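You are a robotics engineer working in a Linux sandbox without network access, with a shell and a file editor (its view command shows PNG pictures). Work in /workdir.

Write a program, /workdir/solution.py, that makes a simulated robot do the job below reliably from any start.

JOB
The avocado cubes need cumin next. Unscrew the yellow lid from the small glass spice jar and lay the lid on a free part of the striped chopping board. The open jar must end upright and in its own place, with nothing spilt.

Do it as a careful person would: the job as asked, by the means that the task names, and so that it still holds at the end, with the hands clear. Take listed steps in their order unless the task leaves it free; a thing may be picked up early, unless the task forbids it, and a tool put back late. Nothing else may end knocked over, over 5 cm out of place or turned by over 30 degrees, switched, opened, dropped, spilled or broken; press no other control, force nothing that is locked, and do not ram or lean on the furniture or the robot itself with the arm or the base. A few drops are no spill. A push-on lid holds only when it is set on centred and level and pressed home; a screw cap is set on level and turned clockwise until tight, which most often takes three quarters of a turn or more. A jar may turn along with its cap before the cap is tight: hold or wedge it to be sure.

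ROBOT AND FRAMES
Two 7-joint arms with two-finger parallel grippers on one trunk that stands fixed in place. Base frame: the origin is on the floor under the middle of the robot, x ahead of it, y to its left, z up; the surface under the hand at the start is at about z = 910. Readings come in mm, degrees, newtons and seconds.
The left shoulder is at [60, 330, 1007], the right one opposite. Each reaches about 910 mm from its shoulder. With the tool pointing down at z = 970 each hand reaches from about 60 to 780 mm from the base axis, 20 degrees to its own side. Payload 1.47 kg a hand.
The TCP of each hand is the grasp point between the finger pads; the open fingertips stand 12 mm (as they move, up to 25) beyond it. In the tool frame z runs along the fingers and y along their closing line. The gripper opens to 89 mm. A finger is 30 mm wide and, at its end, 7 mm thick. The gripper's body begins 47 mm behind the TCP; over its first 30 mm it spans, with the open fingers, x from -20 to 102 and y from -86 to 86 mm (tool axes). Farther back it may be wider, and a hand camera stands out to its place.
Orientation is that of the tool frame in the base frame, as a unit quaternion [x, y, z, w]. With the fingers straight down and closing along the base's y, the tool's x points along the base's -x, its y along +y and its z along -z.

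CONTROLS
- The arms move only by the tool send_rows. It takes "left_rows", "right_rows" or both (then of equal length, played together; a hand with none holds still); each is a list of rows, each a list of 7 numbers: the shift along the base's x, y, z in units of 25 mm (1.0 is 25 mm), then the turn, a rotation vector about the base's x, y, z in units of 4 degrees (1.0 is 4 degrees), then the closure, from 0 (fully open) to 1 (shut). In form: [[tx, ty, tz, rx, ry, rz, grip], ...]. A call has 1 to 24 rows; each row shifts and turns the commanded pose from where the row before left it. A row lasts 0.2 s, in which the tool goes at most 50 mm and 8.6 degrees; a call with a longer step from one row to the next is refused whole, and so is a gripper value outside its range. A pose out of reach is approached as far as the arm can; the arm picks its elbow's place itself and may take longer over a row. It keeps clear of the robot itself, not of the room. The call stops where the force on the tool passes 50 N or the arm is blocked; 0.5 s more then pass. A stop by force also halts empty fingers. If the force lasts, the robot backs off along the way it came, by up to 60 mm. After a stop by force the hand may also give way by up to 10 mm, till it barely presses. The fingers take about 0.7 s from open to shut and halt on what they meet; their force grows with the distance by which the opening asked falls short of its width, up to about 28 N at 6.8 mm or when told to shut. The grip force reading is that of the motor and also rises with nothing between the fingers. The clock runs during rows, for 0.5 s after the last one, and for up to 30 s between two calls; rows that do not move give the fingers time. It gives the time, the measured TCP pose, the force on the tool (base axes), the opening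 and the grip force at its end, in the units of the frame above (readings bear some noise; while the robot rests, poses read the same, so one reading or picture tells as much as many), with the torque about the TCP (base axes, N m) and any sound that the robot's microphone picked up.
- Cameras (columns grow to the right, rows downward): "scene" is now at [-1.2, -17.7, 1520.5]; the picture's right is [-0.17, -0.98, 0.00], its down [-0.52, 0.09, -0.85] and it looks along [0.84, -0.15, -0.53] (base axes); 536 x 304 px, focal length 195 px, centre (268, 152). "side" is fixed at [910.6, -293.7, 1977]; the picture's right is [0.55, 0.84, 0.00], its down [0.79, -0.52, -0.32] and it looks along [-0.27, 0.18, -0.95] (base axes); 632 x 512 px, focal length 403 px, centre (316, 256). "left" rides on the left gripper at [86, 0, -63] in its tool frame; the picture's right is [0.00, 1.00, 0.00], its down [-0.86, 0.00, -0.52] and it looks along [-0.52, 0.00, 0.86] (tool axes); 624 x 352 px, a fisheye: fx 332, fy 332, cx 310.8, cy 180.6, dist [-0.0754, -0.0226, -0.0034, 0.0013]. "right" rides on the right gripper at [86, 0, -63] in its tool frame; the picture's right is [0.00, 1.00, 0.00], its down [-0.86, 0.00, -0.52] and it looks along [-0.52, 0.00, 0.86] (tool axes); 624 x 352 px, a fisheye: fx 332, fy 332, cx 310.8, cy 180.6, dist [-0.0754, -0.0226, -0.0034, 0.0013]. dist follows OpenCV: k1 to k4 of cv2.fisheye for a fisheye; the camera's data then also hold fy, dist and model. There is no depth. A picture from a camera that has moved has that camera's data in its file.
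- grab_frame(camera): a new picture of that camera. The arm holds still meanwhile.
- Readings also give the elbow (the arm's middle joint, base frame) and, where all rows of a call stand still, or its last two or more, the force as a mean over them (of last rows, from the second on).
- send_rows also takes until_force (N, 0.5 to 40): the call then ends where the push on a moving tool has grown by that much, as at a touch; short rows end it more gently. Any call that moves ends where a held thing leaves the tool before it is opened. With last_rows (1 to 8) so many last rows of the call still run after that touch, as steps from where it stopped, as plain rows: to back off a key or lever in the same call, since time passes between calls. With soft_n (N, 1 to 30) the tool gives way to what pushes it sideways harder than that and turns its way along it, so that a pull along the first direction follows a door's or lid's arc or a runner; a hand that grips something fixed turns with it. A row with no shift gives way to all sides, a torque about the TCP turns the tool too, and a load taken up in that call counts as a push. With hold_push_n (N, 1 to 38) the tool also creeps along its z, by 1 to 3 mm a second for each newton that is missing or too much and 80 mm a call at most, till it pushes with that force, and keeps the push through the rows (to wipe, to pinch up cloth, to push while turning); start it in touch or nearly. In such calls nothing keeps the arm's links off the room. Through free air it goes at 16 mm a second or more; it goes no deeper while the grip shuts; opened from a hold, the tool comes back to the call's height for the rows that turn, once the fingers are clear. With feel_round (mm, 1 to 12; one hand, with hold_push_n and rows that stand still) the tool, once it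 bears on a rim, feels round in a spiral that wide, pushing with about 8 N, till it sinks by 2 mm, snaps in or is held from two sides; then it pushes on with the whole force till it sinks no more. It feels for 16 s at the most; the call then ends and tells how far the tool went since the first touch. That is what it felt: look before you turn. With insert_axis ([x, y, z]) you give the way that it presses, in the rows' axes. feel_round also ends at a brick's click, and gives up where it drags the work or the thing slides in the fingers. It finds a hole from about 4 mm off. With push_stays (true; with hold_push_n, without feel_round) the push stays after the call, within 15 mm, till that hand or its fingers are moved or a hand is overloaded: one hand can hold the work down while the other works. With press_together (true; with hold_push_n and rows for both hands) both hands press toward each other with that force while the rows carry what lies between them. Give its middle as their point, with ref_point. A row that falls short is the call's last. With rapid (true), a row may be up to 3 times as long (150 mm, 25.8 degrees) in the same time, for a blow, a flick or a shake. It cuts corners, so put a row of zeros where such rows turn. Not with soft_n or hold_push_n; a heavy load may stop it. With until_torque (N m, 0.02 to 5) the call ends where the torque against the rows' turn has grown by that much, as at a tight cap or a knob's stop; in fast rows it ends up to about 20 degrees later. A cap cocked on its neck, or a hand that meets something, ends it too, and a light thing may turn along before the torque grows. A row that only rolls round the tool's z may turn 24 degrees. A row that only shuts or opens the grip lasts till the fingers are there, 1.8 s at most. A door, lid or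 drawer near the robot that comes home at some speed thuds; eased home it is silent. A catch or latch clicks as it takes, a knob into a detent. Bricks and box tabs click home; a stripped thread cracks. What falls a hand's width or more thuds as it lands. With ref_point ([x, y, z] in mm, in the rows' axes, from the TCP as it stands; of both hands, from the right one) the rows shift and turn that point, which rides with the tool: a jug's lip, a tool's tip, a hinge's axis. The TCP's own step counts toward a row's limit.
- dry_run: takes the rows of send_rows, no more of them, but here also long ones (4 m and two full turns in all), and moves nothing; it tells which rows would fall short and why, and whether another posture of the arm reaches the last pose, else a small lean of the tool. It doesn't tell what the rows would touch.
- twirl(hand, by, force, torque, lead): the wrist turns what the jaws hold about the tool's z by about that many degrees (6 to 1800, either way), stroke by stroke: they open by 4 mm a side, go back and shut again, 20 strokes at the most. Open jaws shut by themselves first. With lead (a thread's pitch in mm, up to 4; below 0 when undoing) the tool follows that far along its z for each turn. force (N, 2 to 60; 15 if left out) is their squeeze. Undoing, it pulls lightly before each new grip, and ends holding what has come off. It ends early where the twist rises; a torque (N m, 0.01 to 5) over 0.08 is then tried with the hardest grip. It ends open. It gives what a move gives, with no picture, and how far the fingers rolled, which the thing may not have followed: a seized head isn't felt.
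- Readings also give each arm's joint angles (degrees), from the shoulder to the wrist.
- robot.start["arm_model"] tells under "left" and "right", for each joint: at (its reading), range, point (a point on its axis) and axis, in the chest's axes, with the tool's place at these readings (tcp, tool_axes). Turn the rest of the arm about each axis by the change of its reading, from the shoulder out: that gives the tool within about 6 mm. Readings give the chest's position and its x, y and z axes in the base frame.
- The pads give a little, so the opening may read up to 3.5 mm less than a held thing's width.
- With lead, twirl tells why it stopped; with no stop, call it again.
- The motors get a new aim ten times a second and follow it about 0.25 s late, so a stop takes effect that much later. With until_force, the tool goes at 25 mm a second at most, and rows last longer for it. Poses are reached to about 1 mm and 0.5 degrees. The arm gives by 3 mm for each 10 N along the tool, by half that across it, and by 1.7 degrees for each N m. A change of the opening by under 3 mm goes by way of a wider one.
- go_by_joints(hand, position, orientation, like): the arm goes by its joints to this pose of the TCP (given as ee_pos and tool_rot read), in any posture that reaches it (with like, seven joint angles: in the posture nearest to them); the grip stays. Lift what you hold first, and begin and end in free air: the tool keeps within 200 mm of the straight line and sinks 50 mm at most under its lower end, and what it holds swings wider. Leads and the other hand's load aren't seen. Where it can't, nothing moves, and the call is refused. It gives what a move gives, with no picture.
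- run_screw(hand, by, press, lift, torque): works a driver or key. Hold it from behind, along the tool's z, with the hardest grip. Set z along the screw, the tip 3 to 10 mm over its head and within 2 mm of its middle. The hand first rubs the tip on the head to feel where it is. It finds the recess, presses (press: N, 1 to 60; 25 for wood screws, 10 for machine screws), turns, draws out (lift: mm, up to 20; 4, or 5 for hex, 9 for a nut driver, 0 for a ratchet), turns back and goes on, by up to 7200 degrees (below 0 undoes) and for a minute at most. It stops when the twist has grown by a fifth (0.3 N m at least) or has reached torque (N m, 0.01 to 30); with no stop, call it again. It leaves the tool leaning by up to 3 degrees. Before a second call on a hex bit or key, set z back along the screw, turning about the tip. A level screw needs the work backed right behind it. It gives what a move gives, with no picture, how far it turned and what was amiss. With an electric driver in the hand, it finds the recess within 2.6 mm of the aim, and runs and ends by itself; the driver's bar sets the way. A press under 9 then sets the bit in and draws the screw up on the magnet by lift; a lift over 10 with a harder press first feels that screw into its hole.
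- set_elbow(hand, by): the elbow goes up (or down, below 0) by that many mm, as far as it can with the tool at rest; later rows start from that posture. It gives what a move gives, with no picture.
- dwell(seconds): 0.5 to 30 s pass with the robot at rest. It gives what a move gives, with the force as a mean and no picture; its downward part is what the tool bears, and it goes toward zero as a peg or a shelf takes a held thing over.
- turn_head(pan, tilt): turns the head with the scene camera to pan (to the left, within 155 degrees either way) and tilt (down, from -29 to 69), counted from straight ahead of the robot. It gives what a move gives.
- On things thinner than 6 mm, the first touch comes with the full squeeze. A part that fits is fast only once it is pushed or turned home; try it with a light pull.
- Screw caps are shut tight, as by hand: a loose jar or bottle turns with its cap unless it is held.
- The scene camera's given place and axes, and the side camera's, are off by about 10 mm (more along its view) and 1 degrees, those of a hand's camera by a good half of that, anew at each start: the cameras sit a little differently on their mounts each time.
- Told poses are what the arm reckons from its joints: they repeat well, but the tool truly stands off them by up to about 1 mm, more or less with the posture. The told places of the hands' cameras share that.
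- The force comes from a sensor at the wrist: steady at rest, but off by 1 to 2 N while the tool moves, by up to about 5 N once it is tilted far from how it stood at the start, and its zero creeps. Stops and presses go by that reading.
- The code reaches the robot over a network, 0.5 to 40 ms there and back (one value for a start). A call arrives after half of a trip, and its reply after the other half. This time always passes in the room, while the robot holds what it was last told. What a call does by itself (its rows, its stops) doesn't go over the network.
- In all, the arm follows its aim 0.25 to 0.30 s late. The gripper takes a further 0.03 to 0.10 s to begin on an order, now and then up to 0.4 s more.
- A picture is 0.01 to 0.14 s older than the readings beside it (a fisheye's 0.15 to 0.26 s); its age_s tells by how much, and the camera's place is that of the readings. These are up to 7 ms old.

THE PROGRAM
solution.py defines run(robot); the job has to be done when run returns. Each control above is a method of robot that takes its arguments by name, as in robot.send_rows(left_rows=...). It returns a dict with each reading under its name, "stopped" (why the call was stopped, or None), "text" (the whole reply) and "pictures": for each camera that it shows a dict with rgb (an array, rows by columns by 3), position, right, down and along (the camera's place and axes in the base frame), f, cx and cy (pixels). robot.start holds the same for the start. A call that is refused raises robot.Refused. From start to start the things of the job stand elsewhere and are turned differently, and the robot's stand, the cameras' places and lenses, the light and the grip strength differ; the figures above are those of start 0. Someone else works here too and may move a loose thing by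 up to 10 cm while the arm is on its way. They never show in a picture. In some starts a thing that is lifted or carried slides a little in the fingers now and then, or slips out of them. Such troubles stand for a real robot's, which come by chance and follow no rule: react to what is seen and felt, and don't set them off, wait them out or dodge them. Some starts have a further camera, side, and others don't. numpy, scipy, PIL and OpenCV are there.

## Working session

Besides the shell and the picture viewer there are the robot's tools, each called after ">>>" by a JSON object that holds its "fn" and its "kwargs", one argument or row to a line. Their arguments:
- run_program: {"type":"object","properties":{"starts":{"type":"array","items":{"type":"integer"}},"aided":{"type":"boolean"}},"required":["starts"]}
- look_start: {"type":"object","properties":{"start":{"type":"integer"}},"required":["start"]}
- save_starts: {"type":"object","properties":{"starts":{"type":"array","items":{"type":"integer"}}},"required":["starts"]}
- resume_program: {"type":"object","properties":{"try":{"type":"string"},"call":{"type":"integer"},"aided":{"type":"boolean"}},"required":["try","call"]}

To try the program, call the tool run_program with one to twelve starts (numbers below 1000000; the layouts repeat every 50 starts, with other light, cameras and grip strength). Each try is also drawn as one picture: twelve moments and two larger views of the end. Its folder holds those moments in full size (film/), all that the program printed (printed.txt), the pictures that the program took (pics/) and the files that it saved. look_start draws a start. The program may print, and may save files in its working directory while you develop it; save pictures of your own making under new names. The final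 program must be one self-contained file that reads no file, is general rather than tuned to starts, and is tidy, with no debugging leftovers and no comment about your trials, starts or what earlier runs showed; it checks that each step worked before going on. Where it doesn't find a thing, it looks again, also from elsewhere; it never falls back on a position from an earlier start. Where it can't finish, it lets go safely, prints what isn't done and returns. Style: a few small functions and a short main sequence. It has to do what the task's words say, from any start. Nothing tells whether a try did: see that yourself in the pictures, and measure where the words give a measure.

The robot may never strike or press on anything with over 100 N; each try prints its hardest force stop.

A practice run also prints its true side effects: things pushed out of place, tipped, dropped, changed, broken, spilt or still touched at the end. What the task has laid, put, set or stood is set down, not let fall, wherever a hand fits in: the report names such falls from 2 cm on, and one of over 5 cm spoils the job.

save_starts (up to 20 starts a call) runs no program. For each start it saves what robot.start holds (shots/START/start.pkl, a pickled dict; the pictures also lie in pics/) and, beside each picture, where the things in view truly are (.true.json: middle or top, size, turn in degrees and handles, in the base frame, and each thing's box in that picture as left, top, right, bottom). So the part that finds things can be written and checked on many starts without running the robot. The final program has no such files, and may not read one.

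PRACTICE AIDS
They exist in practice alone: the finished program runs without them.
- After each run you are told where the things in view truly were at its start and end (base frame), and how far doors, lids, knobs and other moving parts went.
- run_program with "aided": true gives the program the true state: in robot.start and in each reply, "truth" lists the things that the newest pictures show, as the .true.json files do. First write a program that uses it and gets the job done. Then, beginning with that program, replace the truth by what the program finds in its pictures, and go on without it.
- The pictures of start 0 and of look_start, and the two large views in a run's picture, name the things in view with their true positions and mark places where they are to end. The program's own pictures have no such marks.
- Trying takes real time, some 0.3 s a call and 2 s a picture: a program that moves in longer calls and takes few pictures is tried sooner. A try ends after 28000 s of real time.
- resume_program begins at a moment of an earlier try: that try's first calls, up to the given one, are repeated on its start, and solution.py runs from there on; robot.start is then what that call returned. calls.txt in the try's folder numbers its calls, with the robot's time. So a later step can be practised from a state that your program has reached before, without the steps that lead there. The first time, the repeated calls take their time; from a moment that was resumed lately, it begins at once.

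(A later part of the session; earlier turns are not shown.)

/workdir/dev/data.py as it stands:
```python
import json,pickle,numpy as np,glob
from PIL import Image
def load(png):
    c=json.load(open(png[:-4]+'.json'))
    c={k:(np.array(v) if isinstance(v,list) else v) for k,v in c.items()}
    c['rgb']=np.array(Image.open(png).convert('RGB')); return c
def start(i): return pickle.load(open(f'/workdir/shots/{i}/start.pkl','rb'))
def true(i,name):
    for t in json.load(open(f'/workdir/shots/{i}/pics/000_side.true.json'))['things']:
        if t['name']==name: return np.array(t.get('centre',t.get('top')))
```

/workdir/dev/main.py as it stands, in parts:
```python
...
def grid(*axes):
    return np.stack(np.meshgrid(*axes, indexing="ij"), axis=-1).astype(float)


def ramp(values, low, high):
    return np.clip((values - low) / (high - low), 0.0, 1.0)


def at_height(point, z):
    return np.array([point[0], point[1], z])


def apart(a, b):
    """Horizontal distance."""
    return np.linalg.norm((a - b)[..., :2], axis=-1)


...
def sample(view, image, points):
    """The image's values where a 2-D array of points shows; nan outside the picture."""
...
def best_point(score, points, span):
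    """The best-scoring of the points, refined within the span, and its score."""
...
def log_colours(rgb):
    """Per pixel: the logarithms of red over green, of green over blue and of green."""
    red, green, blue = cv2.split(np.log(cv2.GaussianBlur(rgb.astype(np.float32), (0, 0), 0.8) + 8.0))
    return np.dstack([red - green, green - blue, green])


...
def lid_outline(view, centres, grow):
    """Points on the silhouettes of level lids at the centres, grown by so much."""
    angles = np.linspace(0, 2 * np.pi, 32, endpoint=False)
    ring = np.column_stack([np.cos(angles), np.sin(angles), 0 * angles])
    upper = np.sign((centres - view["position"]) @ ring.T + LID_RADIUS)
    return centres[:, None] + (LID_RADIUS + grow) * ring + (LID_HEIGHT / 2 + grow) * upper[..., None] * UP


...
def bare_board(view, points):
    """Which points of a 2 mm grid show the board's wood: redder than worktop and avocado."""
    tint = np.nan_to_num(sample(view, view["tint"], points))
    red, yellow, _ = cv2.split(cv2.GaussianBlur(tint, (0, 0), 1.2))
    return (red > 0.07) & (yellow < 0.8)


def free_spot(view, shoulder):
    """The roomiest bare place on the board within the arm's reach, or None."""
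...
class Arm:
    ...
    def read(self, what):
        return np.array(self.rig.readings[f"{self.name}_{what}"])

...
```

>>> {"fn": "run_program", "kwargs": {
  "starts": [7,3,10],
  "aided": true
}}

```text
start 7: the program ran to its end; ended at 48 s after 26 calls; force stops 0; side effects: none; picture: runs/013_start7/film.png
truly, at the start (base frame, mm): jar of cumin middle [593.0, 133.0, 960.0], turned -49.0 degrees; chopping board top [847.0, -285.0, 935.0], turned -90.0 degrees; lid middle [593.0, 133.0, 1004.0], turned -49.0 degrees; black phone middle [628.0, -304.0, 914.0], turned -85.0 degrees
truly, at the end (base frame, mm): jar of cumin middle [593.0, 133.0, 960.0], turned -49.0 degrees; chopping board top [847.0, -285.0, 935.0], turned -90.0 degrees; lid middle [593.0, 133.0, 1004.0], turned -49.0 degrees; black phone middle [628.0, -304.0, 914.0], turned -85.0 degrees; potato masher middle [510.0, 520.0, 940.0], turned -90.0 degrees; fork middle [590.0, 520.0, 921.0], turned -90.0 degrees; steel measuring spoon middle [645.0, 520.0, 919.0], turned -90.0 degrees; scored avocado cube middle [747.0, -130.0, 956.0], turned 103.0 degrees; scored avocado cube middle [761.0, -148.0, 960.0], turned 103.0 degrees; scored avocado cube middle [780.0, -341.0, 948.0], turned -177.0 degrees; scored avocado cube middle [788.0, -224.0, 956.0], turned 97.0 degrees; scored avocado cube middle [742.0, -109.0, 953.0], turned 103.0 degrees; scored avocado cube middle [781.0, -363.0, 952.0], turned -177.0 degrees; scored avocado cube middle [800.0, -241.0, 959.0], turned 97.0 degrees; scored avocado cube middle [791.0, -198.0, 953.0], turned 97.0 degrees; scored avocado cube middle [789.0, -144.0, 960.0], turned 103.0 degrees
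truly, parts that move: third worktop cupboard drawer slides from 0 (shut) to 340 (open) mm: 0 at the start, 0 to 0 on the way, 0 at the end
left [ 510.  221. 1103.  -56.   50.] [ 51. -31. -41. 130.  11.  46. -53.] [  13.  443. 1278.] []
 +150 [ 510.  221. 1103.  -56.   50.] [ 30. -25. -24. 129.  27.  49. -64.] [   3.  388. 1293.] []
go [ 510.  223. 1062.  -56.   15.] [  53.  -36.  -52.  146.   74.   33. -118.] [   5.  472. 1263.] []
go [535. 185. 979. -57.  15.] [  76.  -20.  -74.  143.   97.   40. -142.] [  87.  428. 1287.] []
go [562. 143. 952. -56.  15.] [ 110.  -15. -103.  137.  108.   43. -149.] [ 138.  393. 1287.] []
back [ 480.  280. 1150.   -0.   50.] [-22. -43.  23. 137.  22.  44. -10.] [ -85.  249. 1254.] []
right [ 546.   23. 1103.   77.   50.] [ 45.   4. -18. 102.  40.  52. -68.] [ 122. -292. 1296.] []
 +150 [ 546.   23. 1103.   77.   50.] [ 45.   4. -18. 102.  40.  52. -68.] [ 122. -292. 1296.] []
go [ 546.   22. 1063.   77.   15.] [  39.    4.  -18.  120.   97.   55. -122.] [ 126. -298. 1295.] []
go [555.  68. 979.  77.  15.] [  43.   17.  -18.  117.  110.   56. -133.] [ 170. -251. 1272.] []
go [568. 116. 953.  77.  15.] [  44.   26.  -16.  110.  115.   54. -134.] [ 193. -221. 1250.] []
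back [ 480. -281. 1150.    0.   50.] [-19. -42.  21. 137.  18.  44.  -7.] [ -85. -262. 1258.] []

start 3: the program ran to its end; ended at 46 s after 26 calls; force stops 0; side effects: none; picture: runs/013_start3/film.png
truly, at the start (base frame, mm): jar of cumin middle [424.0, 180.0, 960.0], turned 76.0 degrees; chopping board top [897.0, -185.0, 935.0], turned -90.0 degrees; lid middle [424.0, 180.0, 1004.0], turned 76.0 degrees; black phone middle [678.0, -204.0, 914.0], turned -85.0 degrees; third worktop cupboard drawer middle [485.0, 160.0, 761.0], slid to 0.0 (shut 0.0, open 340.0)
truly, at the end (base frame, mm): jar of cumin middle [424.0, 180.0, 960.0], turned 76.0 degrees; chopping board top [897.0, -185.0, 935.0], turned -90.0 degrees; lid middle [424.0, 180.0, 1004.0], turned 76.0 degrees; black phone middle [678.0, -204.0, 914.0], turned -85.0 degrees; fourth worktop cupboard drawer middle [485.0, -320.0, 761.0], slid to 0.0 (shut 0.0, open 340.0); scored avocado cube middle [831.0, -263.0, 952.0], turned -177.0 degrees; third worktop cupboard drawer middle [485.0, 160.0, 761.0], slid to 0.0 (shut 0.0, open 340.0); scored avocado cube middle [830.0, -241.0, 948.0], turned -177.0 degrees; potato masher middle [560.0, 620.0, 940.0], turned -90.0 degrees; dab of avocado pulp middle [822.0, 174.0, 938.0], turned -90.0 degrees; scored avocado cube middle [853.0, -263.0, 952.0], turned -177.0 degrees; small avocado half middle [850.0, -250.0, 950.0], turned -177.0 degrees; fork middle [640.0, 620.0, 921.0], turned -90.0 degrees; scored avocado cube middle [852.0, -240.0, 947.0], turned -177.0 degrees; avocado cube middle [855.0, 210.0, 940.0], turned -99.0 degrees; scored avocado cube middle [872.0, -259.0, 953.0], turned -177.0 degrees
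truly, parts that move: third worktop cupboard drawer slides from 0 (shut) to 340 (open) mm: 0 at the start, 0 to 0 on the way, 0 at the end; fourth worktop cupboard drawer slides from 0 (shut) to 340 (open) mm: 0 at the start, 0 to 0 on the way, 0 at the end
left [ 368.  273. 1102.  -57.   50.] [ 35. -62. -31. 148.   0.  60. -45.] [-119.  490. 1183.] []
 +150 [ 368.  272. 1103.  -57.   50.] [-11. -49.  -3. 145.  37.  73. -78.] [-125.  296. 1238.] []
go [ 369.  273. 1063.  -57.   15.] [  -4.  -54.  -25.  166.   62.   63. -108.] [-152.  339. 1216.] []
go [394. 234. 977. -57.  15.] [   8.  -38.  -26.  169.   81.   55. -131.] [ -78.  373. 1267.] []
go [421. 192. 953. -57.  15.] [  17.  -26.  -23.  166.   99.   53. -143.] [ -14.  374. 1292.] []
back [ 480.  280. 1149.   -0.   50.] [-38. -49.  33. 136.  38.  50. -21.] [ -74.  189. 1232.] []
right [ 426.   70. 1104.   89.   50.] [ 40.  -7.  -2. 114.  39.  52. -70.] [  73. -322. 1304.] []
 +150 [ 426.   70. 1103.   89.   50.] [ 40.  -7.  -2. 115.  39.  52. -70.] [  73. -322. 1304.] []
go [ 428.   70. 1064.   89.   15.] [  42.   -6.  -11.  131.   95.   55. -123.] [  83. -323. 1304.] []
go [428. 115. 978.  89.  15.] [  43.    8.   -8.  129.  107.   56. -137.] [ 132. -273. 1290.] []
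go [428. 165. 952.  89.  15.] [  46.   16.   -5.  122.  113.   53. -140.] [ 154. -240. 1275.] []
back [ 480. -280. 1150.   -0.   50.] [-24. -44.  25. 137.  24.  45. -11.] [ -83. -241. 1252.] []

start 10: the program ran to its end; ended at 48 s after 26 calls; force stops 0; side effects: none; picture: runs/013_start10/film.png
truly, at the start (base frame, mm): jar of cumin middle [385.0, -59.0, 960.0], turned -170.0 degrees; chopping board top [847.0, -185.0, 935.0], turned -90.0 degrees; lid middle [385.0, -59.0, 1004.0], turned -170.0 degrees; black phone middle [628.0, -204.0, 914.0], turned -85.0 degrees; third worktop cupboard drawer middle [435.0, 160.0, 761.0], slid to 0.0 (shut 0.0, open 340.0); scored avocado cube middle [742.0, -9.0, 953.0], turned 103.0 degrees; scored avocado cube middle [744.0, 14.0, 951.0], turned 103.0 degrees; scored avocado cube middle [755.0, 40.0, 950.0], turned 103.0 degrees; scored avocado cube middle [747.0, -30.0, 956.0], turned 103.0 degrees
truly, at the end (base frame, mm): jar of cumin middle [385.0, -59.0, 960.0], turned -170.0 degrees; chopping board top [847.0, -185.0, 935.0], turned -90.0 degrees; lid middle [385.0, -59.0, 1004.0], turned -170.0 degrees; black phone middle [628.0, -204.0, 914.0], turned -85.0 degrees; scored avocado cube middle [781.0, -263.0, 952.0], turned -177.0 degrees; scored avocado cube middle [780.0, -241.0, 948.0], turned -177.0 degrees; dab of avocado pulp middle [772.0, 174.0, 938.0], turned -90.0 degrees; scored avocado cube middle [803.0, -263.0, 952.0], turned -177.0 degrees; small avocado half middle [800.0, -250.0, 950.0], turned -177.0 degrees; scored avocado cube middle [802.0, -240.0, 947.0], turned -177.0 degrees; scored avocado cube middle [822.0, -259.0, 953.0], turned -177.0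 degrees; fourth worktop cupboard drawer middle [435.0, -320.0, 761.0], slid to 0.0 (shut 0.0, open 340.0); avocado cube middle [805.0, 210.0, 940.0], turned -99.0 degrees; scored avocado cube middle [822.0, -239.0, 950.0], turned -177.0 degrees; scored avocado cube middle [788.0, -124.0, 956.0], turned 97.0 degrees; avocado cube middle [816.0, 239.0, 939.0], turned -88.0 degrees
truly, parts that move: third worktop cupboard drawer slides from 0 (shut) to 340 (open) mm: 0 at the start, 0 to 0 on the way, 0 at the end; fourth worktop cupboard drawer slides from 0 (shut) to 340 (open) mm: 0 at the start, 0 to 0 on the way, 0 at the end
left [ 377.   54. 1104.  -85.   50.] [ 39. -30. -10. 134.  33.  56. -70.] [ -14.  402. 1286.] []
 +150 [ 377.   54. 1104.  -85.   50.] [ 39. -30. -10. 134.  33.  56. -70.] [ -14.  402. 1286.] []
go [ 376.   54. 1062.  -85.   14.] [  55.  -35.  -34.  152.   77.   46. -119.] [   9.  456. 1272.] []
go [381.   8. 978. -85.  15.] [  64.  -16.  -39.  151.   98.   51. -140.] [  71.  383. 1300.] []
go [385. -40. 953. -85.  15.] [  68.   -5.  -37.  146.  110.   54. -146.] [  96.  326. 1303.] []
back [ 480.  281. 1150.   -0.   50.] [-23. -44.  24. 138.  24.  44. -11.] [ -85.  244. 1252.] []
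right [ 358. -162. 1101.   75.   50.] [ 50. -53. -28. 145.   7.  57. -51.] [ -54. -504. 1220.] []
 +150 [ 358. -162. 1102.   75.   50.] [  9. -44.  -1. 143.  38.  69. -76.] [-105. -359. 1253.] []
go [ 358. -163. 1062.   75.   15.] [  18.  -47.  -23.  163.   68.   61. -113.] [-107. -406. 1241.] []
go [ 370. -118.  978.   75.   15.] [  28.  -30.  -24.  165.   88.   56. -135.] [ -24. -399. 1284.] []
go [382. -69. 953.  75.  15.] [  35.  -19.  -19.  160.  103.   54. -144.] [  29. -372. 1300.] []
back [ 480. -280. 1150.   -0.   50.] [-33. -46.  30. 136.  32.  48. -17.] [ -78. -210. 1242.] []
```

```bash
cd /workdir/dev && cat > views.py <<'E'
import pickle,glob,numpy as np,importlib
import main as M
def all_views(pat='/workdir/runs/0*_start*/views.pkl'):
    out=[]
    for f in sorted(glob.glob(pat)):
        for i,v in enumerate(pickle.load(open(f,'rb'))):
            v['id']=f.split('/')[-2]+'#%d'%i
            v['tint']=M.log_colours(v['rgb'])-v['colour']
            out.append(v)
    return out
def pix(v,P):
    x,y,z=((P-v['position'])@v[a] for a in('right','down','along'))
    if 'dist' in v:
        r=np.hypot(x,y)+1e-9;a=np.arctan2(r,z);s=a*np.polyval([*v['dist'][::-1],1.0],a**2)/r
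    else: s=1/z
    return np.stack([v['cx']+v['f']*x*s,v['cy']+v.get('fy',v['f'])*y*s],-1)
E
cat > t8.py <<'E'
from views import *
import cv2
from data import true
print([ (i,int(M.apart(true(i,'lid'),np.array([60,330,0])))) for i in range(20) if true(i,'lid') is not None])
V=[v for v in all_views() if v['lid'] and v['name']!='scene' and 'fits' in v and v['fits'][0][1]<100]
print(len(V))
rng=np.random.default_rng(1)
sel=[v for v in V if v['fits'][0][4]<0.56]
sel=[sel[i] for i in rng.choice(len(sel),12,replace=False)]
tiles=[]
for v in sel:
    c=np.array(v['lid']['centre'],float); u=pix(v,c); R=int(34*v['f']/np.linalg.norm(c-v['position']))
    red,yellow,_=cv2.split(v['tint'])
    col=M.ramp(yellow,0.15,0.8)*M.ramp(red,0.02,0.09)*M.ramp(red,0.4,0.28)
    ims=[v['rgb'].copy(),np.dstack([np.clip(yellow/1.6,0,1)*255]*3).astype(np.uint8),np.dstack([np.clip(red/0.5+0.2,0,1)*255]*3).astype(np.uint8),np.dstack([col*255]*3).astype(np.uint8)]
    row=[]
    for k,im in enumerate(ims):
        A=np.array([[85/R,0,85-u[0]*85/R],[0,85/R,85-u[1]*85/R]]); t=cv2.warpAffine(im,A,(170,170))
        for q in pix(v,M.lid_outline(v,c[None],0)[0]): cv2.circle(t,tuple((A@[*q,1]).round().astype(int)),1,(255,0,0),-1)
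        row.append(t)
    tiles.append(np.hstack(row))
cv2.imwrite('../v/a.png',np.vstack([np.hstack(tiles[i:i+2]) for i in range(0,12,2)])[...,::-1])
E
python3 t8.py
```

```text
[(0, 590), (1, 661), (2, 662), (3, 393), (4, 643), (5, 646), (6, 680), (7, 568), (8, 506), (9, 444), (10, 506), (11, 442), (12, 558), (13, 721), (14, 611), (15, 474), (16, 591), (17, 414), (18, 669), (19, 546)]
96
```

View /workdir/v/a.png

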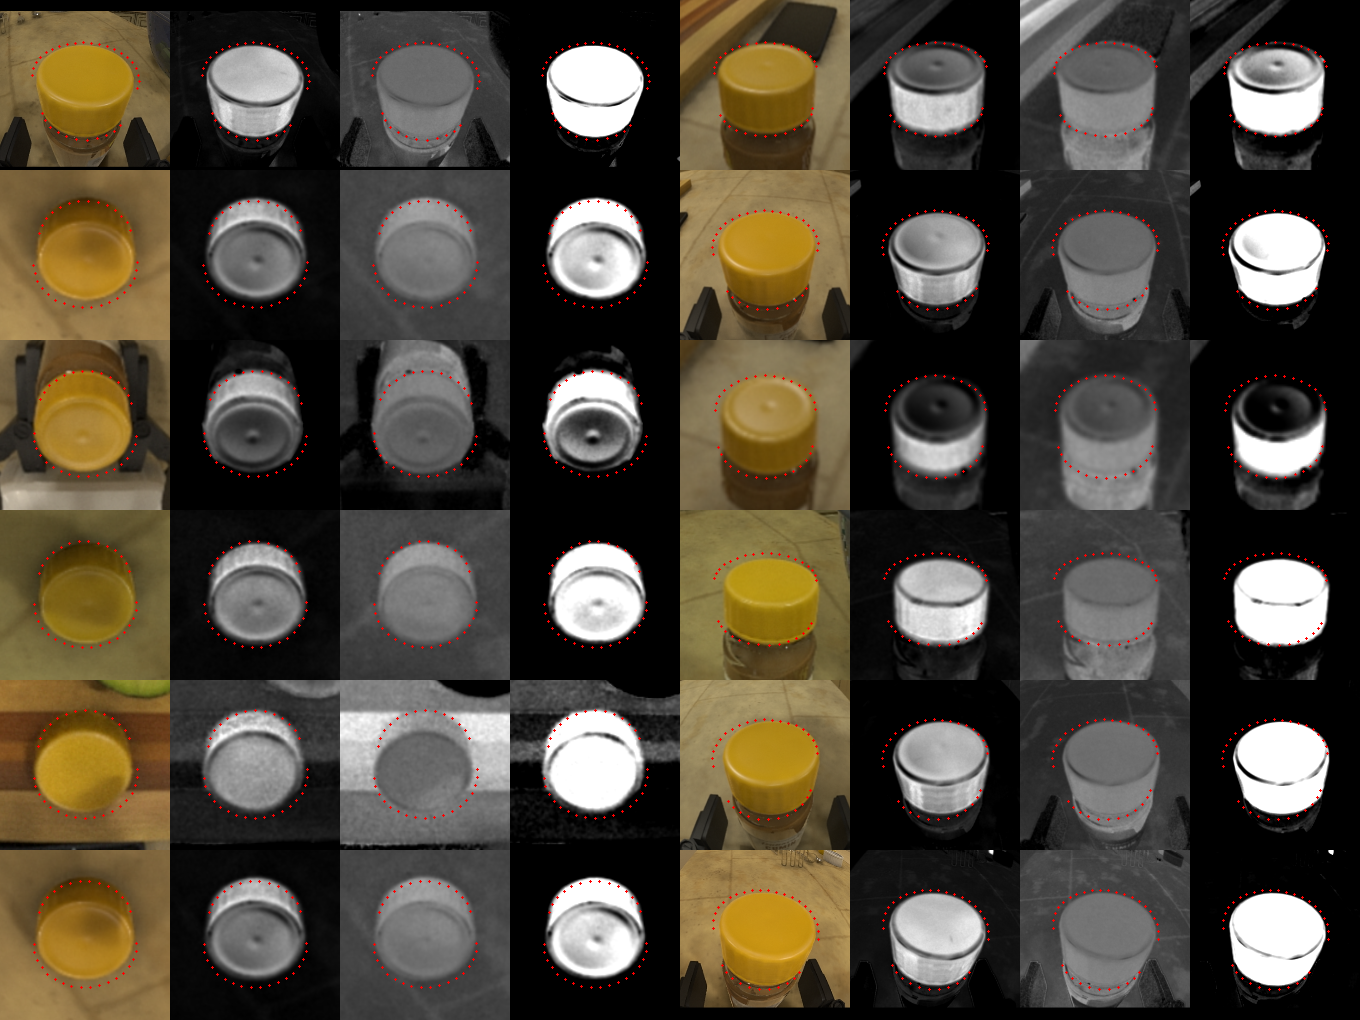

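```bash
cd /workdir/dev && cat > t9.py <<'E'
from views import *
import cv2,itertools
from multiprocessing import Pool
V=[v for v in all_views() if v['lid'] and v['name']!='scene' and 'fits' in v and v['fits'][0][1]<100]
def kind(v):
    c=np.array(v['lid']['centre'],float); d=np.linalg.norm(c-v['position'])
    if c[2]>990: return 'top' if v['axes'][2,2]<-0.9 else ('near' if d<100 else 'mid' if d<165 else 'far')
    return 'board' if c[2]>935 else 'counter'
def run(par):
    rt,rb,zt,zb,band,ylo,yhi=par
    ang=np.linspace(0,2*np.pi,32,endpoint=False); ring=np.c_[np.cos(ang),np.sin(ang),0*ang]
    res={}; hs=[]
    for v in V:
        red,yellow,_=cv2.split(v['tint'])
        col=M.ramp(yellow,ylo,yhi)*M.ramp(red,0.02,0.09)*M.ramp(red,0.4,0.28)
        def out(C,g):
            up=((C-v['position'])@ring.T+19>0)[...,None]
            return C[:,None]+np.where(up,(rt+g)*ring+(zt+g)*M.UP,(rb+g)*ring-(zb+g)*M.UP)
        c=np.array(v['lid']['centre'],float); k=kind(v); c[2]={'board':944,'counter':919}.get(k,1004)
        b=max(band,2.4*np.linalg.norm(c-v['position'])/v['f'])
        sc=lambda C:np.nan_to_num(M.sample(v,col,out(C,-b))-M.sample(v,col,out(C,b))).mean(1)
        p,s=M.best_point(sc,c[None],(5,5,0))
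        e=p-c; h=v['axes'][:,1]; f=np.array([-h[1],h[0],0])
        res.setdefault(k,[]).append([e@f,e@h,s])
        if k in('board','counter'):
            z=1863-c[2]; c2=v['position']+(p-v['position'])*(z-v['position'][2])/(c[2]-v['position'][2])
            hs.append(s-M.best_point(sc,c2[None],(5,5,0))[1])
    return par,res,hs
if __name__=='__main__':
    P=[(19.5,19.5,9,9,1,.15,.8)]+[(rt,rb,zt,zb,b,.15,yh) for rt,rb,zt,zb,b,yh in itertools.product((17.5,18.3),(18.5,19.2),(8,9),(8,9),(1.5,),(.6,.8))]
    for par,res,hs in Pool(8).map(run,P):
        print(par[:5],par[6],' '.join('%s %+.1f±%.1f,%.1f c%.2f'%(k[:3],np.mean(r,0)[0],*np.std(r,0)[:2],np.min(r,0)[2]) for k,r in sorted(res.items())),'h %.2f %.2f'%(min(hs),np.mean(hs)))
E
nproc; time python3 t9.py
```

```text
2
(19.5, 19.5, 9, 9, 1) 0.8 boa +1.7±0.6,1.1 c0.53 cou +1.3±1.1,2.0 c0.48 far +1.1±1.5,1.2 c0.45 mid +0.4±1.5,1.8 c0.47 nea +0.7±1.3,1.5 c0.44 top +0.7±1.0,0.8 c0.43 h 0.13 0.30
(17.5, 18.5, 8, 8, 1.5) 0.6 boa +1.2±0.6,1.2 c0.56 cou +0.6±1.0,2.0 c0.67 far +0.7±1.2,1.2 c0.40 mid +0.3±1.3,1.2 c0.79 nea +0.6±1.2,1.3 c0.63 top +1.3±1.4,0.9 c0.70 h -0.21 0.20
(17.5, 18.5, 8, 8, 1.5) 0.8 boa +1.2±0.7,1.1 c0.66 cou +0.5±1.0,2.0 c0.76 far +0.8±1.2,1.2 c0.41 mid +0.6±1.1,1.2 c0.73 nea +0.8±1.2,1.2 c0.56 top +1.3±1.4,1.0 c0.60 h 0.03 0.35
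(17.5, 18.5, 8, 9, 1.5) 0.6 boa +0.9±0.7,1.2 c0.58 cou +0.5±1.0,2.0 c0.70 far +1.0±1.2,1.2 c0.39 mid +1.2±1.2,1.1 c0.80 nea +1.1±1.2,1.1 c0.60 top +1.1±1.5,0.9 c0.70 h -0.17 0.23
(17.5, 18.5, 8, 9, 1.5) 0.8 boa +0.9±0.7,1.1 c0.68 cou +0.4±1.0,2.0 c0.78 far +1.2±1.2,1.2 c0.40 mid +1.5±0.9,1.2 c0.72 nea +1.2±1.2,1.1 c0.54 top +1.0±1.5,0.9 c0.60 h 0.07 0.37
(17.5, 18.5, 9, 8, 1.5) 0.6 boa +1.3±0.8,1.1 c0.62 cou +0.9±1.0,2.0 c0.75 far +0.1±1.2,1.3 c0.40 mid -0.1±1.3,1.1 c0.82 nea +0.4±1.1,1.0 c0.63 top +2.0±1.6,0.9 c0.71 h -0.12 0.27
(17.5, 18.5, 9, 8, 1.5) 0.8 boa +1.4±0.8,1.0 c0.71 cou +0.8±1.0,1.9 c0.82 far +0.3±1.2,1.2 c0.40 mid +0.3±1.0,1.2 c0.73 nea +0.6±1.5,1.1 c0.55 top +1.8±1.5,1.0 c0.60 h 0.12 0.41
(17.5, 18.5, 9, 9, 1.5) 0.6 boa +1.2±0.8,1.1 c0.64 cou +0.8±0.9,1.9 c0.77 far +0.5±1.2,1.3 c0.39 mid +0.5±1.4,1.1 c0.82 nea +0.7±1.0,1.1 c0.58 top +1.7±1.6,0.9 c0.70 h -0.08 0.30
(17.5, 18.5, 9, 9, 1.5) 0.8 boa +1.2±0.8,1.0 c0.73 cou +0.6±1.0,1.9 c0.83 far +0.7±1.1,1.2 c0.38 mid +0.7±1.1,1.2 c0.74 nea +0.9±1.4,1.1 c0.51 top +1.4±1.5,1.0 c0.59 h 0.16 0.42
(17.5, 19.2, 8, 8, 1.5) 0.6 boa +0.5±0.7,1.2 c0.63 cou +0.1±0.9,2.0 c0.79 far +1.2±1.2,1.3 c0.38 mid +1.2±1.2,1.1 c0.80 nea +1.4±1.0,1.2 c0.59 top +1.0±1.5,0.9 c0.69 h -0.05 0.31
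(17.5, 19.2, 8, 8, 1.5) 0.8 boa +0.5±0.7,1.1 c0.73 cou -0.1±1.0,1.9 c0.85 far +1.3±1.2,1.2 c0.39 mid +1.5±0.9,1.2 c0.72 nea +1.6±1.2,1.2 c0.51 top +0.9±1.5,0.9 c0.58 h 0.19 0.42
(17.5, 19.2, 8, 9, 1.5) 0.6 boa +0.3±0.8,1.1 c0.65 cou -0.1±0.9,2.0 c0.81 far +1.6±1.2,1.3 c0.38 mid +1.8±1.4,1.1 c0.80 nea +1.7±1.3,1.1 c0.59 top +0.8±1.6,0.9 c0.68 h -0.01 0.33
(17.5, 19.2, 8, 9, 1.5) 0.8 boa +0.4±0.8,1.1 c0.75 cou -0.2±1.0,2.0 c0.86 far +1.8±1.1,1.2 c0.37 mid +2.0±0.9,1.1 c0.72 nea +1.7±1.3,1.1 c0.51 top +0.5±1.5,0.9 c0.57 h 0.22 0.44
(17.5, 19.2, 9, 8, 1.5) 0.6 boa +0.8±0.9,1.1 c0.69 cou +0.3±1.0,1.9 c0.84 far +0.6±1.1,1.3 c0.38 mid +0.6±1.2,1.1 c0.81 nea +1.3±1.2,1.1 c0.53 top +1.5±1.6,1.0 c0.67 h 0.05 0.37
(17.5, 19.2, 9, 8, 1.5) 0.8 boa +0.9±0.9,1.0 c0.77 cou +0.3±1.1,1.9 c0.88 far +0.9±1.2,1.2 c0.37 mid +0.8±1.2,1.2 c0.72 nea +1.6±1.2,1.2 c0.46 top +0.9±1.2,1.0 c0.57 h 0.28 0.46
(17.5, 19.2, 9, 9, 1.5) 0.6 boa +0.6±0.9,1.1 c0.69 cou +0.2±1.0,1.9 c0.85 far +1.2±0.9,1.3 c0.37 mid +1.1±1.6,1.2 c0.82 nea +1.7±1.3,1.1 c0.48 top +0.7±1.4,1.0 c0.67 h 0.09 0.38
(17.5, 19.2, 9, 9, 1.5) 0.8 boa +0.8±1.0,1.0 c0.78 cou +0.2±1.1,1.9 c0.88 far +1.5±1.1,1.3 c0.35 mid +1.4±1.4,1.1 c0.73 nea +2.0±1.0,1.0 c0.47 top +0.1±1.2,1.0 c0.58 h 0.31 0.46
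(18.3, 18.5, 8, 8, 1.5) 0.6 boa +1.5±0.7,1.0 c0.66 cou +1.2±1.0,1.9 c0.85 far +0.2±1.3,1.3 c0.45 mid +0.1±1.3,1.1 c0.82 nea +0.4±1.1,1.4 c0.64 top +1.9±1.5,1.0 c0.73 h 0.09 0.38
(18.3, 18.5, 8, 8, 1.5) 0.8 boa +1.6±0.8,1.1 c0.74 cou +1.0±1.0,1.8 c0.88 far +0.3±1.2,1.2 c0.45 mid -0.2±1.6,1.1 c0.74 nea +0.4±1.2,1.4 c0.58 top +1.8±1.5,1.1 c0.62 h 0.30 0.45
(18.3, 18.5, 8, 9, 1.5) 0.6 boa +1.4±0.8,1.0 c0.69 cou +1.1±0.9,1.9 c0.87 far +0.6±1.2,1.3 c0.45 mid +0.6±1.4,1.2 c0.82 nea +0.7±1.2,1.2 c0.64 top +1.6±1.6,1.0 c0.72 h 0.13 0.40
(18.3, 18.5, 8, 9, 1.5) 0.8 boa +1.5±0.9,1.0 c0.75 cou +0.8±1.1,1.8 c0.89 far +0.7±1.2,1.2 c0.43 mid +0.7±1.4,1.1 c0.73 nea +1.0±1.5,1.4 c0.58 top +1.5±1.5,1.1 c0.61 h 0.31 0.47
(18.3, 18.5, 9, 8, 1.5) 0.6 boa +1.9±0.9,1.0 c0.71 cou +1.6±1.0,1.8 c0.90 far -0.3±1.2,1.2 c0.45 mid -0.7±1.6,1.1 c0.82 nea +0.2±1.3,1.2 c0.57 top +2.3±1.6,1.1 c0.71 h 0.20 0.44
(18.3, 18.5, 9, 8, 1.5) 0.8 boa +2.1±0.9,1.0 c0.77 cou +1.3±1.2,1.8 c0.90 far -0.2±1.2,1.2 c0.43 mid -0.9±1.7,1.2 c0.73 nea +0.2±1.3,1.1 c0.52 top +2.2±1.4,1.2 c0.61 h 0.34 0.48
(18.3, 18.5, 9, 9, 1.5) 0.6 boa +1.8±0.9,1.0 c0.73 cou +1.5±1.0,1.8 c0.91 far +0.0±1.1,1.3 c0.43 mid -0.1±1.4,1.3 c0.82 nea +0.8±1.2,1.1 c0.61 top +1.7±1.3,1.2 c0.69 h 0.25 0.45
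(18.3, 18.5, 9, 9, 1.5) 0.8 boa +1.9±0.9,1.0 c0.79 cou +1.2±1.2,1.7 c0.89 far +0.3±1.1,1.2 c0.41 mid +0.4±1.5,1.1 c0.73 nea +0.9±1.3,1.2 c0.56 top +1.1±1.1,1.1 c0.60 h 0.35 0.48
(18.3, 19.2, 8, 8, 1.5) 0.6 boa +1.1±0.9,1.0 c0.73 cou +0.6±0.9,1.8 c0.92 far +0.7±1.2,1.2 c0.44 mid +0.8±1.2,1.1 c0.81 nea +1.3±1.2,1.3 c0.62 top +1.4±1.6,1.1 c0.70 h 0.27 0.46
(18.3, 19.2, 8, 8, 1.5) 0.8 boa +1.2±0.9,1.1 c0.79 cou +0.5±1.1,1.8 c0.89 far +0.9±1.2,1.2 c0.42 mid +0.7±1.7,1.1 c0.72 nea +1.5±1.7,1.2 c0.54 top +1.0±1.2,1.1 c0.59 h 0.37 0.49
(18.3, 19.2, 8, 9, 1.5) 0.6 boa +0.9±0.9,1.0 c0.75 cou +0.6±0.9,1.8 c0.93 far +1.2±1.0,1.3 c0.43 mid +1.6±1.2,1.1 c0.81 nea +1.5±1.4,1.1 c0.58 top +0.7±1.4,1.1 c0.68 h 0.32 0.48
(18.3, 19.2, 8, 9, 1.5) 0.8 boa +1.1±0.9,1.1 c0.80 cou +0.5±1.1,1.8 c0.88 far +1.4±1.1,1.3 c0.40 mid +1.8±1.5,1.1 c0.72 nea +2.1±1.7,1.0 c0.52 top +0.1±1.1,1.1 c0.59 h 0.38 0.49
(18.3, 19.2, 9, 8, 1.5) 0.6 boa +1.5±0.9,1.1 c0.77 cou +0.9±1.0,1.8 c0.95 far +0.4±1.0,1.3 c0.42 mid -0.1±1.5,1.2 c0.81 nea +1.4±1.4,1.2 c0.65 top +1.0±1.4,1.1 c0.72 h 0.37 0.49
(18.3, 19.2, 9, 8, 1.5) 0.8 boa +1.7±0.9,1.1 c0.82 cou +0.9±1.2,1.8 c0.86 far +0.7±1.2,1.3 c0.39 mid +0.3±1.6,1.3 c0.72 nea +1.6±1.2,1.3 c0.58 top +0.7±1.2,1.1 c0.61 h 0.40 0.49
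(18.3, 19.2, 9, 9, 1.5) 0.6 boa +1.4±0.9,1.0 c0.77 cou +0.8±1.1,1.8 c0.95 far +0.9±0.9,1.3 c0.40 mid +0.6±1.8,1.2 c0.81 nea +1.7±1.1,1.1 c0.60 top +0.3±1.2,1.0 c0.74 h 0.38 0.50
(18.3, 19.2, 9, 9, 1.5) 0.8 boa +1.7±0.8,1.0 c0.81 cou +0.8±1.2,1.7 c0.85 far +1.3±1.4,1.3 c0.39 mid +1.2±1.6,1.2 c0.70 nea +1.8±1.2,1.2 c0.54 top +0.4±1.2,1.1 c0.63 h 0.40 0.49
real	0m8.594s
user	0m14.293s
sys	0m0.971s
```

```bash
cd /workdir/dev && cat > t10.py <<'E'
from views import *
import cv2
V=all_views('/workdir/runs/010_start*/views.pkl')
tiles=[];jars=[]
for v in V:
    if v['id'].endswith('#0'):
        P=M.grid(np.arange(560,950,2),np.arange(-600,100,2),[935])[:,:,0]
        rgb=np.nan_to_num(M.sample(v,v['rgb'],P)); a=M.bare_board(v,P); b=a&M.bare_board(v,P-25*M.UP)
        im=rgb.copy(); im[a&~b]=(255,0,0); im[b]=0.6*im[b]+(0,0,100)
        s=M.free_spot(v,np.array([60,-330,0])); cv2.circle(im,(int((s[1]+600)/2),int((s[0]-560)/2)),10,(255,255,255),1)
        tiles.append(im[::-1,::-1].astype(np.uint8))
    if 'fits' not in v and v['name']!='scene' and v['tcp'][2]<1000 and v['axes'][2,2]>-0.5: jars.append(cv2.resize(v['rgb'],(350,197)))
t=np.vstack([np.hstack(tiles[:4]),np.hstack(tiles[4:8]),np.hstack(jars[:4]),np.hstack(jars[4:8])])
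cv2.imwrite('../v/a.png',t[...,::-1])
E
python3 t10.py
```

```text
(no output)
```

View /workdir/v/a.png

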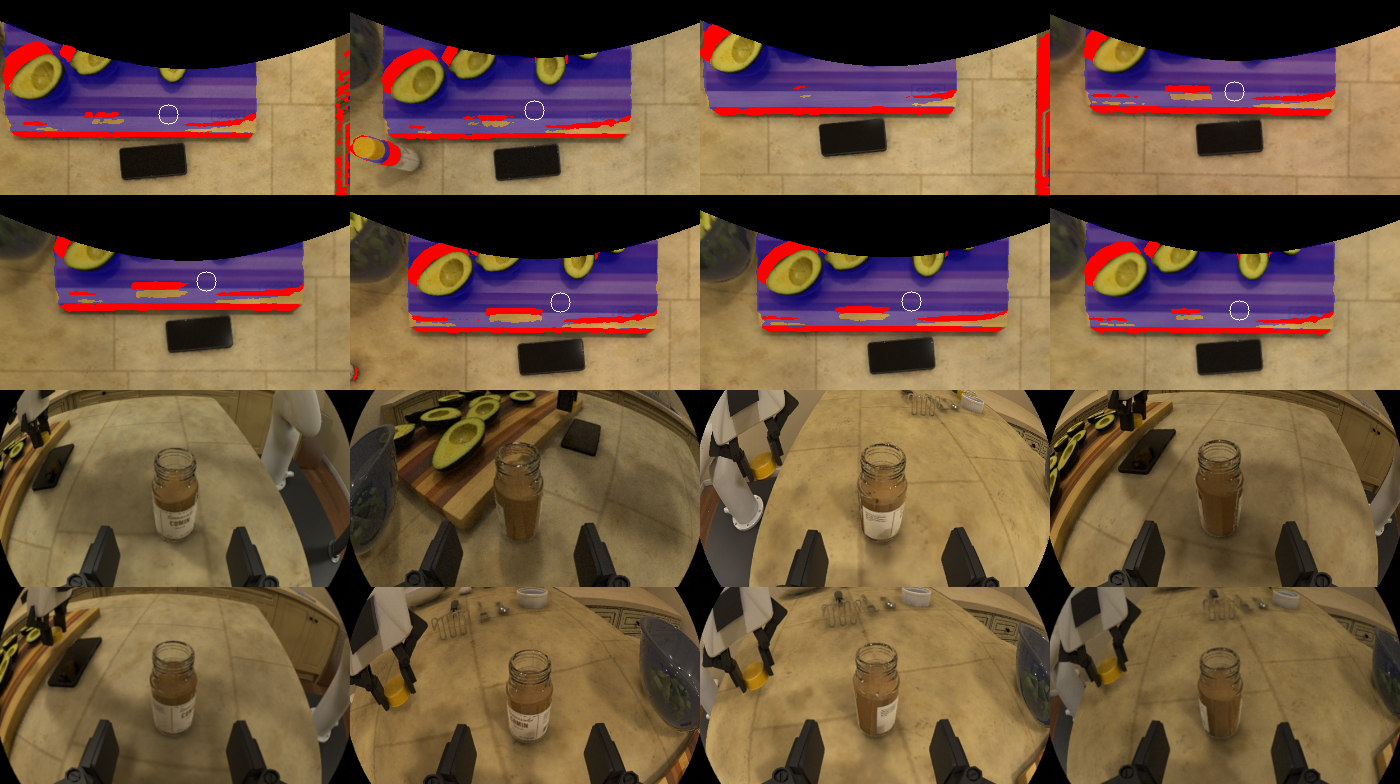

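```bash
cd /workdir/dev && cat > t11.py <<'E'
from views import *
import cv2
np.set_printoptions(precision=2,suppress=True,linewidth=220)
import matplotlib; matplotlib.use('Agg'); import matplotlib.pyplot as plt
from data import true
V=all_views()
fig,ax=plt.subplots(1,2,figsize=(14,7))
for v in V:
    s=int(v['id'].split('start')[1].split('#')[0]); B=true(s,'chopping board')
    if v['name']=='right' and (v['id'].endswith('#0') or ('fits' not in v and v['tcp'][2]<1000 and v['axes'][2,2]<-0.5)):
        a=ax[0 if v['id'].endswith('#0') else 1]
        def pts(x0,x1,y0,y1,z,c):
            P=M.grid(np.arange(x0,x1,2),np.arange(y0,y1,2),[z])[:,:,0]+[B[0],B[1],0]
            t=cv2.GaussianBlur(M.sample(v,v['tint'],P),(0,0),1.2)[::2,::2].reshape(-1,3); a.plot(t[:,0],t[:,1],'.',ms=1,color=c)
        pts(-143,-85,-200,60,935,'brown'); pts(-260,-200,-260,-110,910,'gray'); pts(-68,-40,-78,-52,952,'green'); pts(-110,-60,160,200,957,'lime')
    if 'fits' not in v and v['name']!='scene' and v['tcp'][2]<1000 and v['axes'][2,2]>-0.5 and v['jar']:
        c=np.array(v['jar']['centre'],float); d=c-v['position']; d[2]=0; d/=np.linalg.norm(d)
        P=np.array([[M.at_height(c-18*d,z) for z in range(950,1006,5)]])
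        print(v['id'],M.sample(v,cv2.GaussianBlur(v['tint'],(0,0),3),P)[0,:,0])
for a in ax: a.set_xlim(-.2,.6); a.set_ylim(-.6,1.4); a.grid()
plt.tight_layout(); plt.savefig('../v/a.png',dpi=80)
E
python3 t11.py
```

```text
Traceback (most recent call last):
  File "/workdir/dev/t11.py", line 4, in <module>
    import matplotlib; matplotlib.use('Agg'); import matplotlib.pyplot as plt
    ^^^^^^^^^^^^^^^^^
ModuleNotFoundError: No module named 'matplotlib'
```

View /workdir/v/a.png

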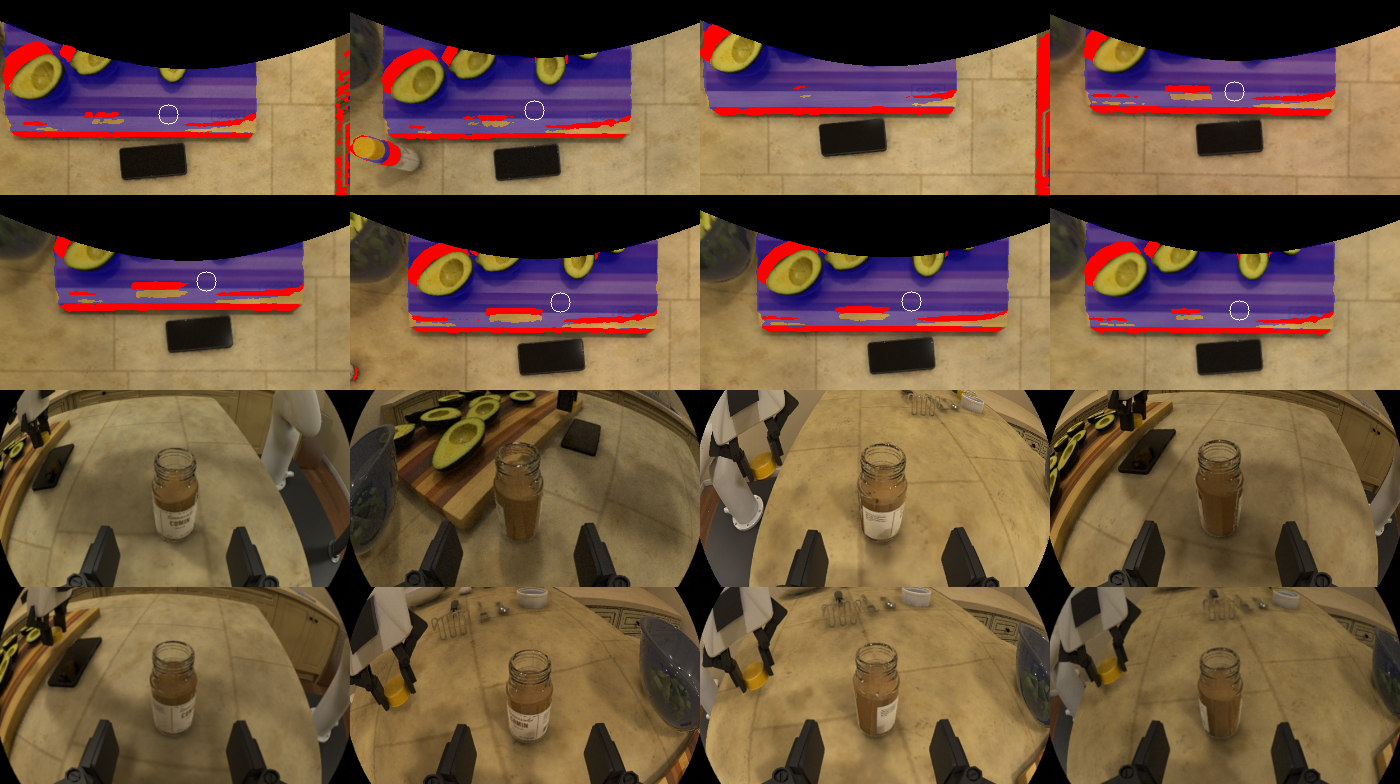

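```bash
cd /workdir/dev && python3 - <<'E'
s=open('t11.py').read()
s=s.replace("import matplotlib; matplotlib.use('Agg'); import matplotlib.pyplot as plt\n","""class A:
    def __init__(s):
        s.im=np.full((500,560,3),255,np.uint8)
        for r in np.arange(-.2,.5,.05): cv2.line(s.im,s.p(r,-1),s.p(r,2),(150,)*3 if abs(r)<.01 else (225,)*3); cv2.putText(s.im,'%d'%round(r*100),s.p(r,-.58),0,.35,(0,0,0))
        for y in np.arange(-.6,1.4,.2): cv2.line(s.im,s.p(-1,y),s.p(1,y),(150,)*3 if abs(y)<.01 else (225,)*3); cv2.putText(s.im,'%.1f'%y,s.p(-.2,y),0,.35,(0,0,0))
    def p(s,r,y): return int((r+.2)*800),int(500-(y+.6)*250)
    def plot(s,R,Y,m,ms,color):
        for r,y in zip(R,Y):
            if r==r: cv2.circle(s.im,s.p(r,y),0,dict(brown=(0,0,200),gray=(90,90,90),green=(0,120,0),lime=(0,230,0))[color])
""").replace("fig,ax=plt.subplots(1,2,figsize=(14,7))","ax=[A(),A()]")
s=s[:s.index('for a in ax')]+"cv2.imwrite('../v/a.png',np.hstack([a.im for a in ax]))\n"
open('t11.py','w').write(s)
E
python3 t11.py
```

```text
009_start0#8 [0.1  0.11 0.11 0.12 0.15 0.14 0.12 0.13 0.13 0.14 0.13 0.11]
009_start1#14 [-0.06 -0.05 -0.02  0.1   0.15  0.15  0.14  0.14  0.14  0.14  0.12  0.12]
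009_start5#8 [-0.03 -0.03 -0.02  0.07  0.17  0.18  0.18  0.14  0.12  0.13  0.12  0.09]
010_start10#8 [0.04 0.03 0.01 0.07 0.17 0.19 0.15 0.15 0.14 0.15 0.14 0.11]
010_start2#8 [0.18 0.18 0.19 0.2  0.19 0.19 0.16 0.15 0.14 0.16 0.15 0.15]
010_start3#8 [-0.04 -0.03 -0.03  0.03  0.15  0.16  0.15  0.15  0.16  0.16  0.14  0.13]
010_start4#8 [0.18 0.18 0.18 0.19 0.19 0.19 0.16 0.14 0.14 0.16 0.13 0.11]
010_start6#8 [-0.02 -0.02 -0.02  0.03  0.14  0.15  0.13  0.13  0.13  0.14  0.13  0.11]
010_start7#8 [-0.01 -0.01 -0.03  0.04  0.14  0.15  0.15  0.14  0.13  0.13  0.12  0.09]
010_start8#8 [0.08 0.09 0.09 0.13 0.16 0.14 0.09 0.13 0.14 0.14 0.13 0.12]
010_start9#8 [0.15 0.15 0.16 0.16 0.16 0.16 0.16 0.15 0.15 0.16 0.15 0.14]
```

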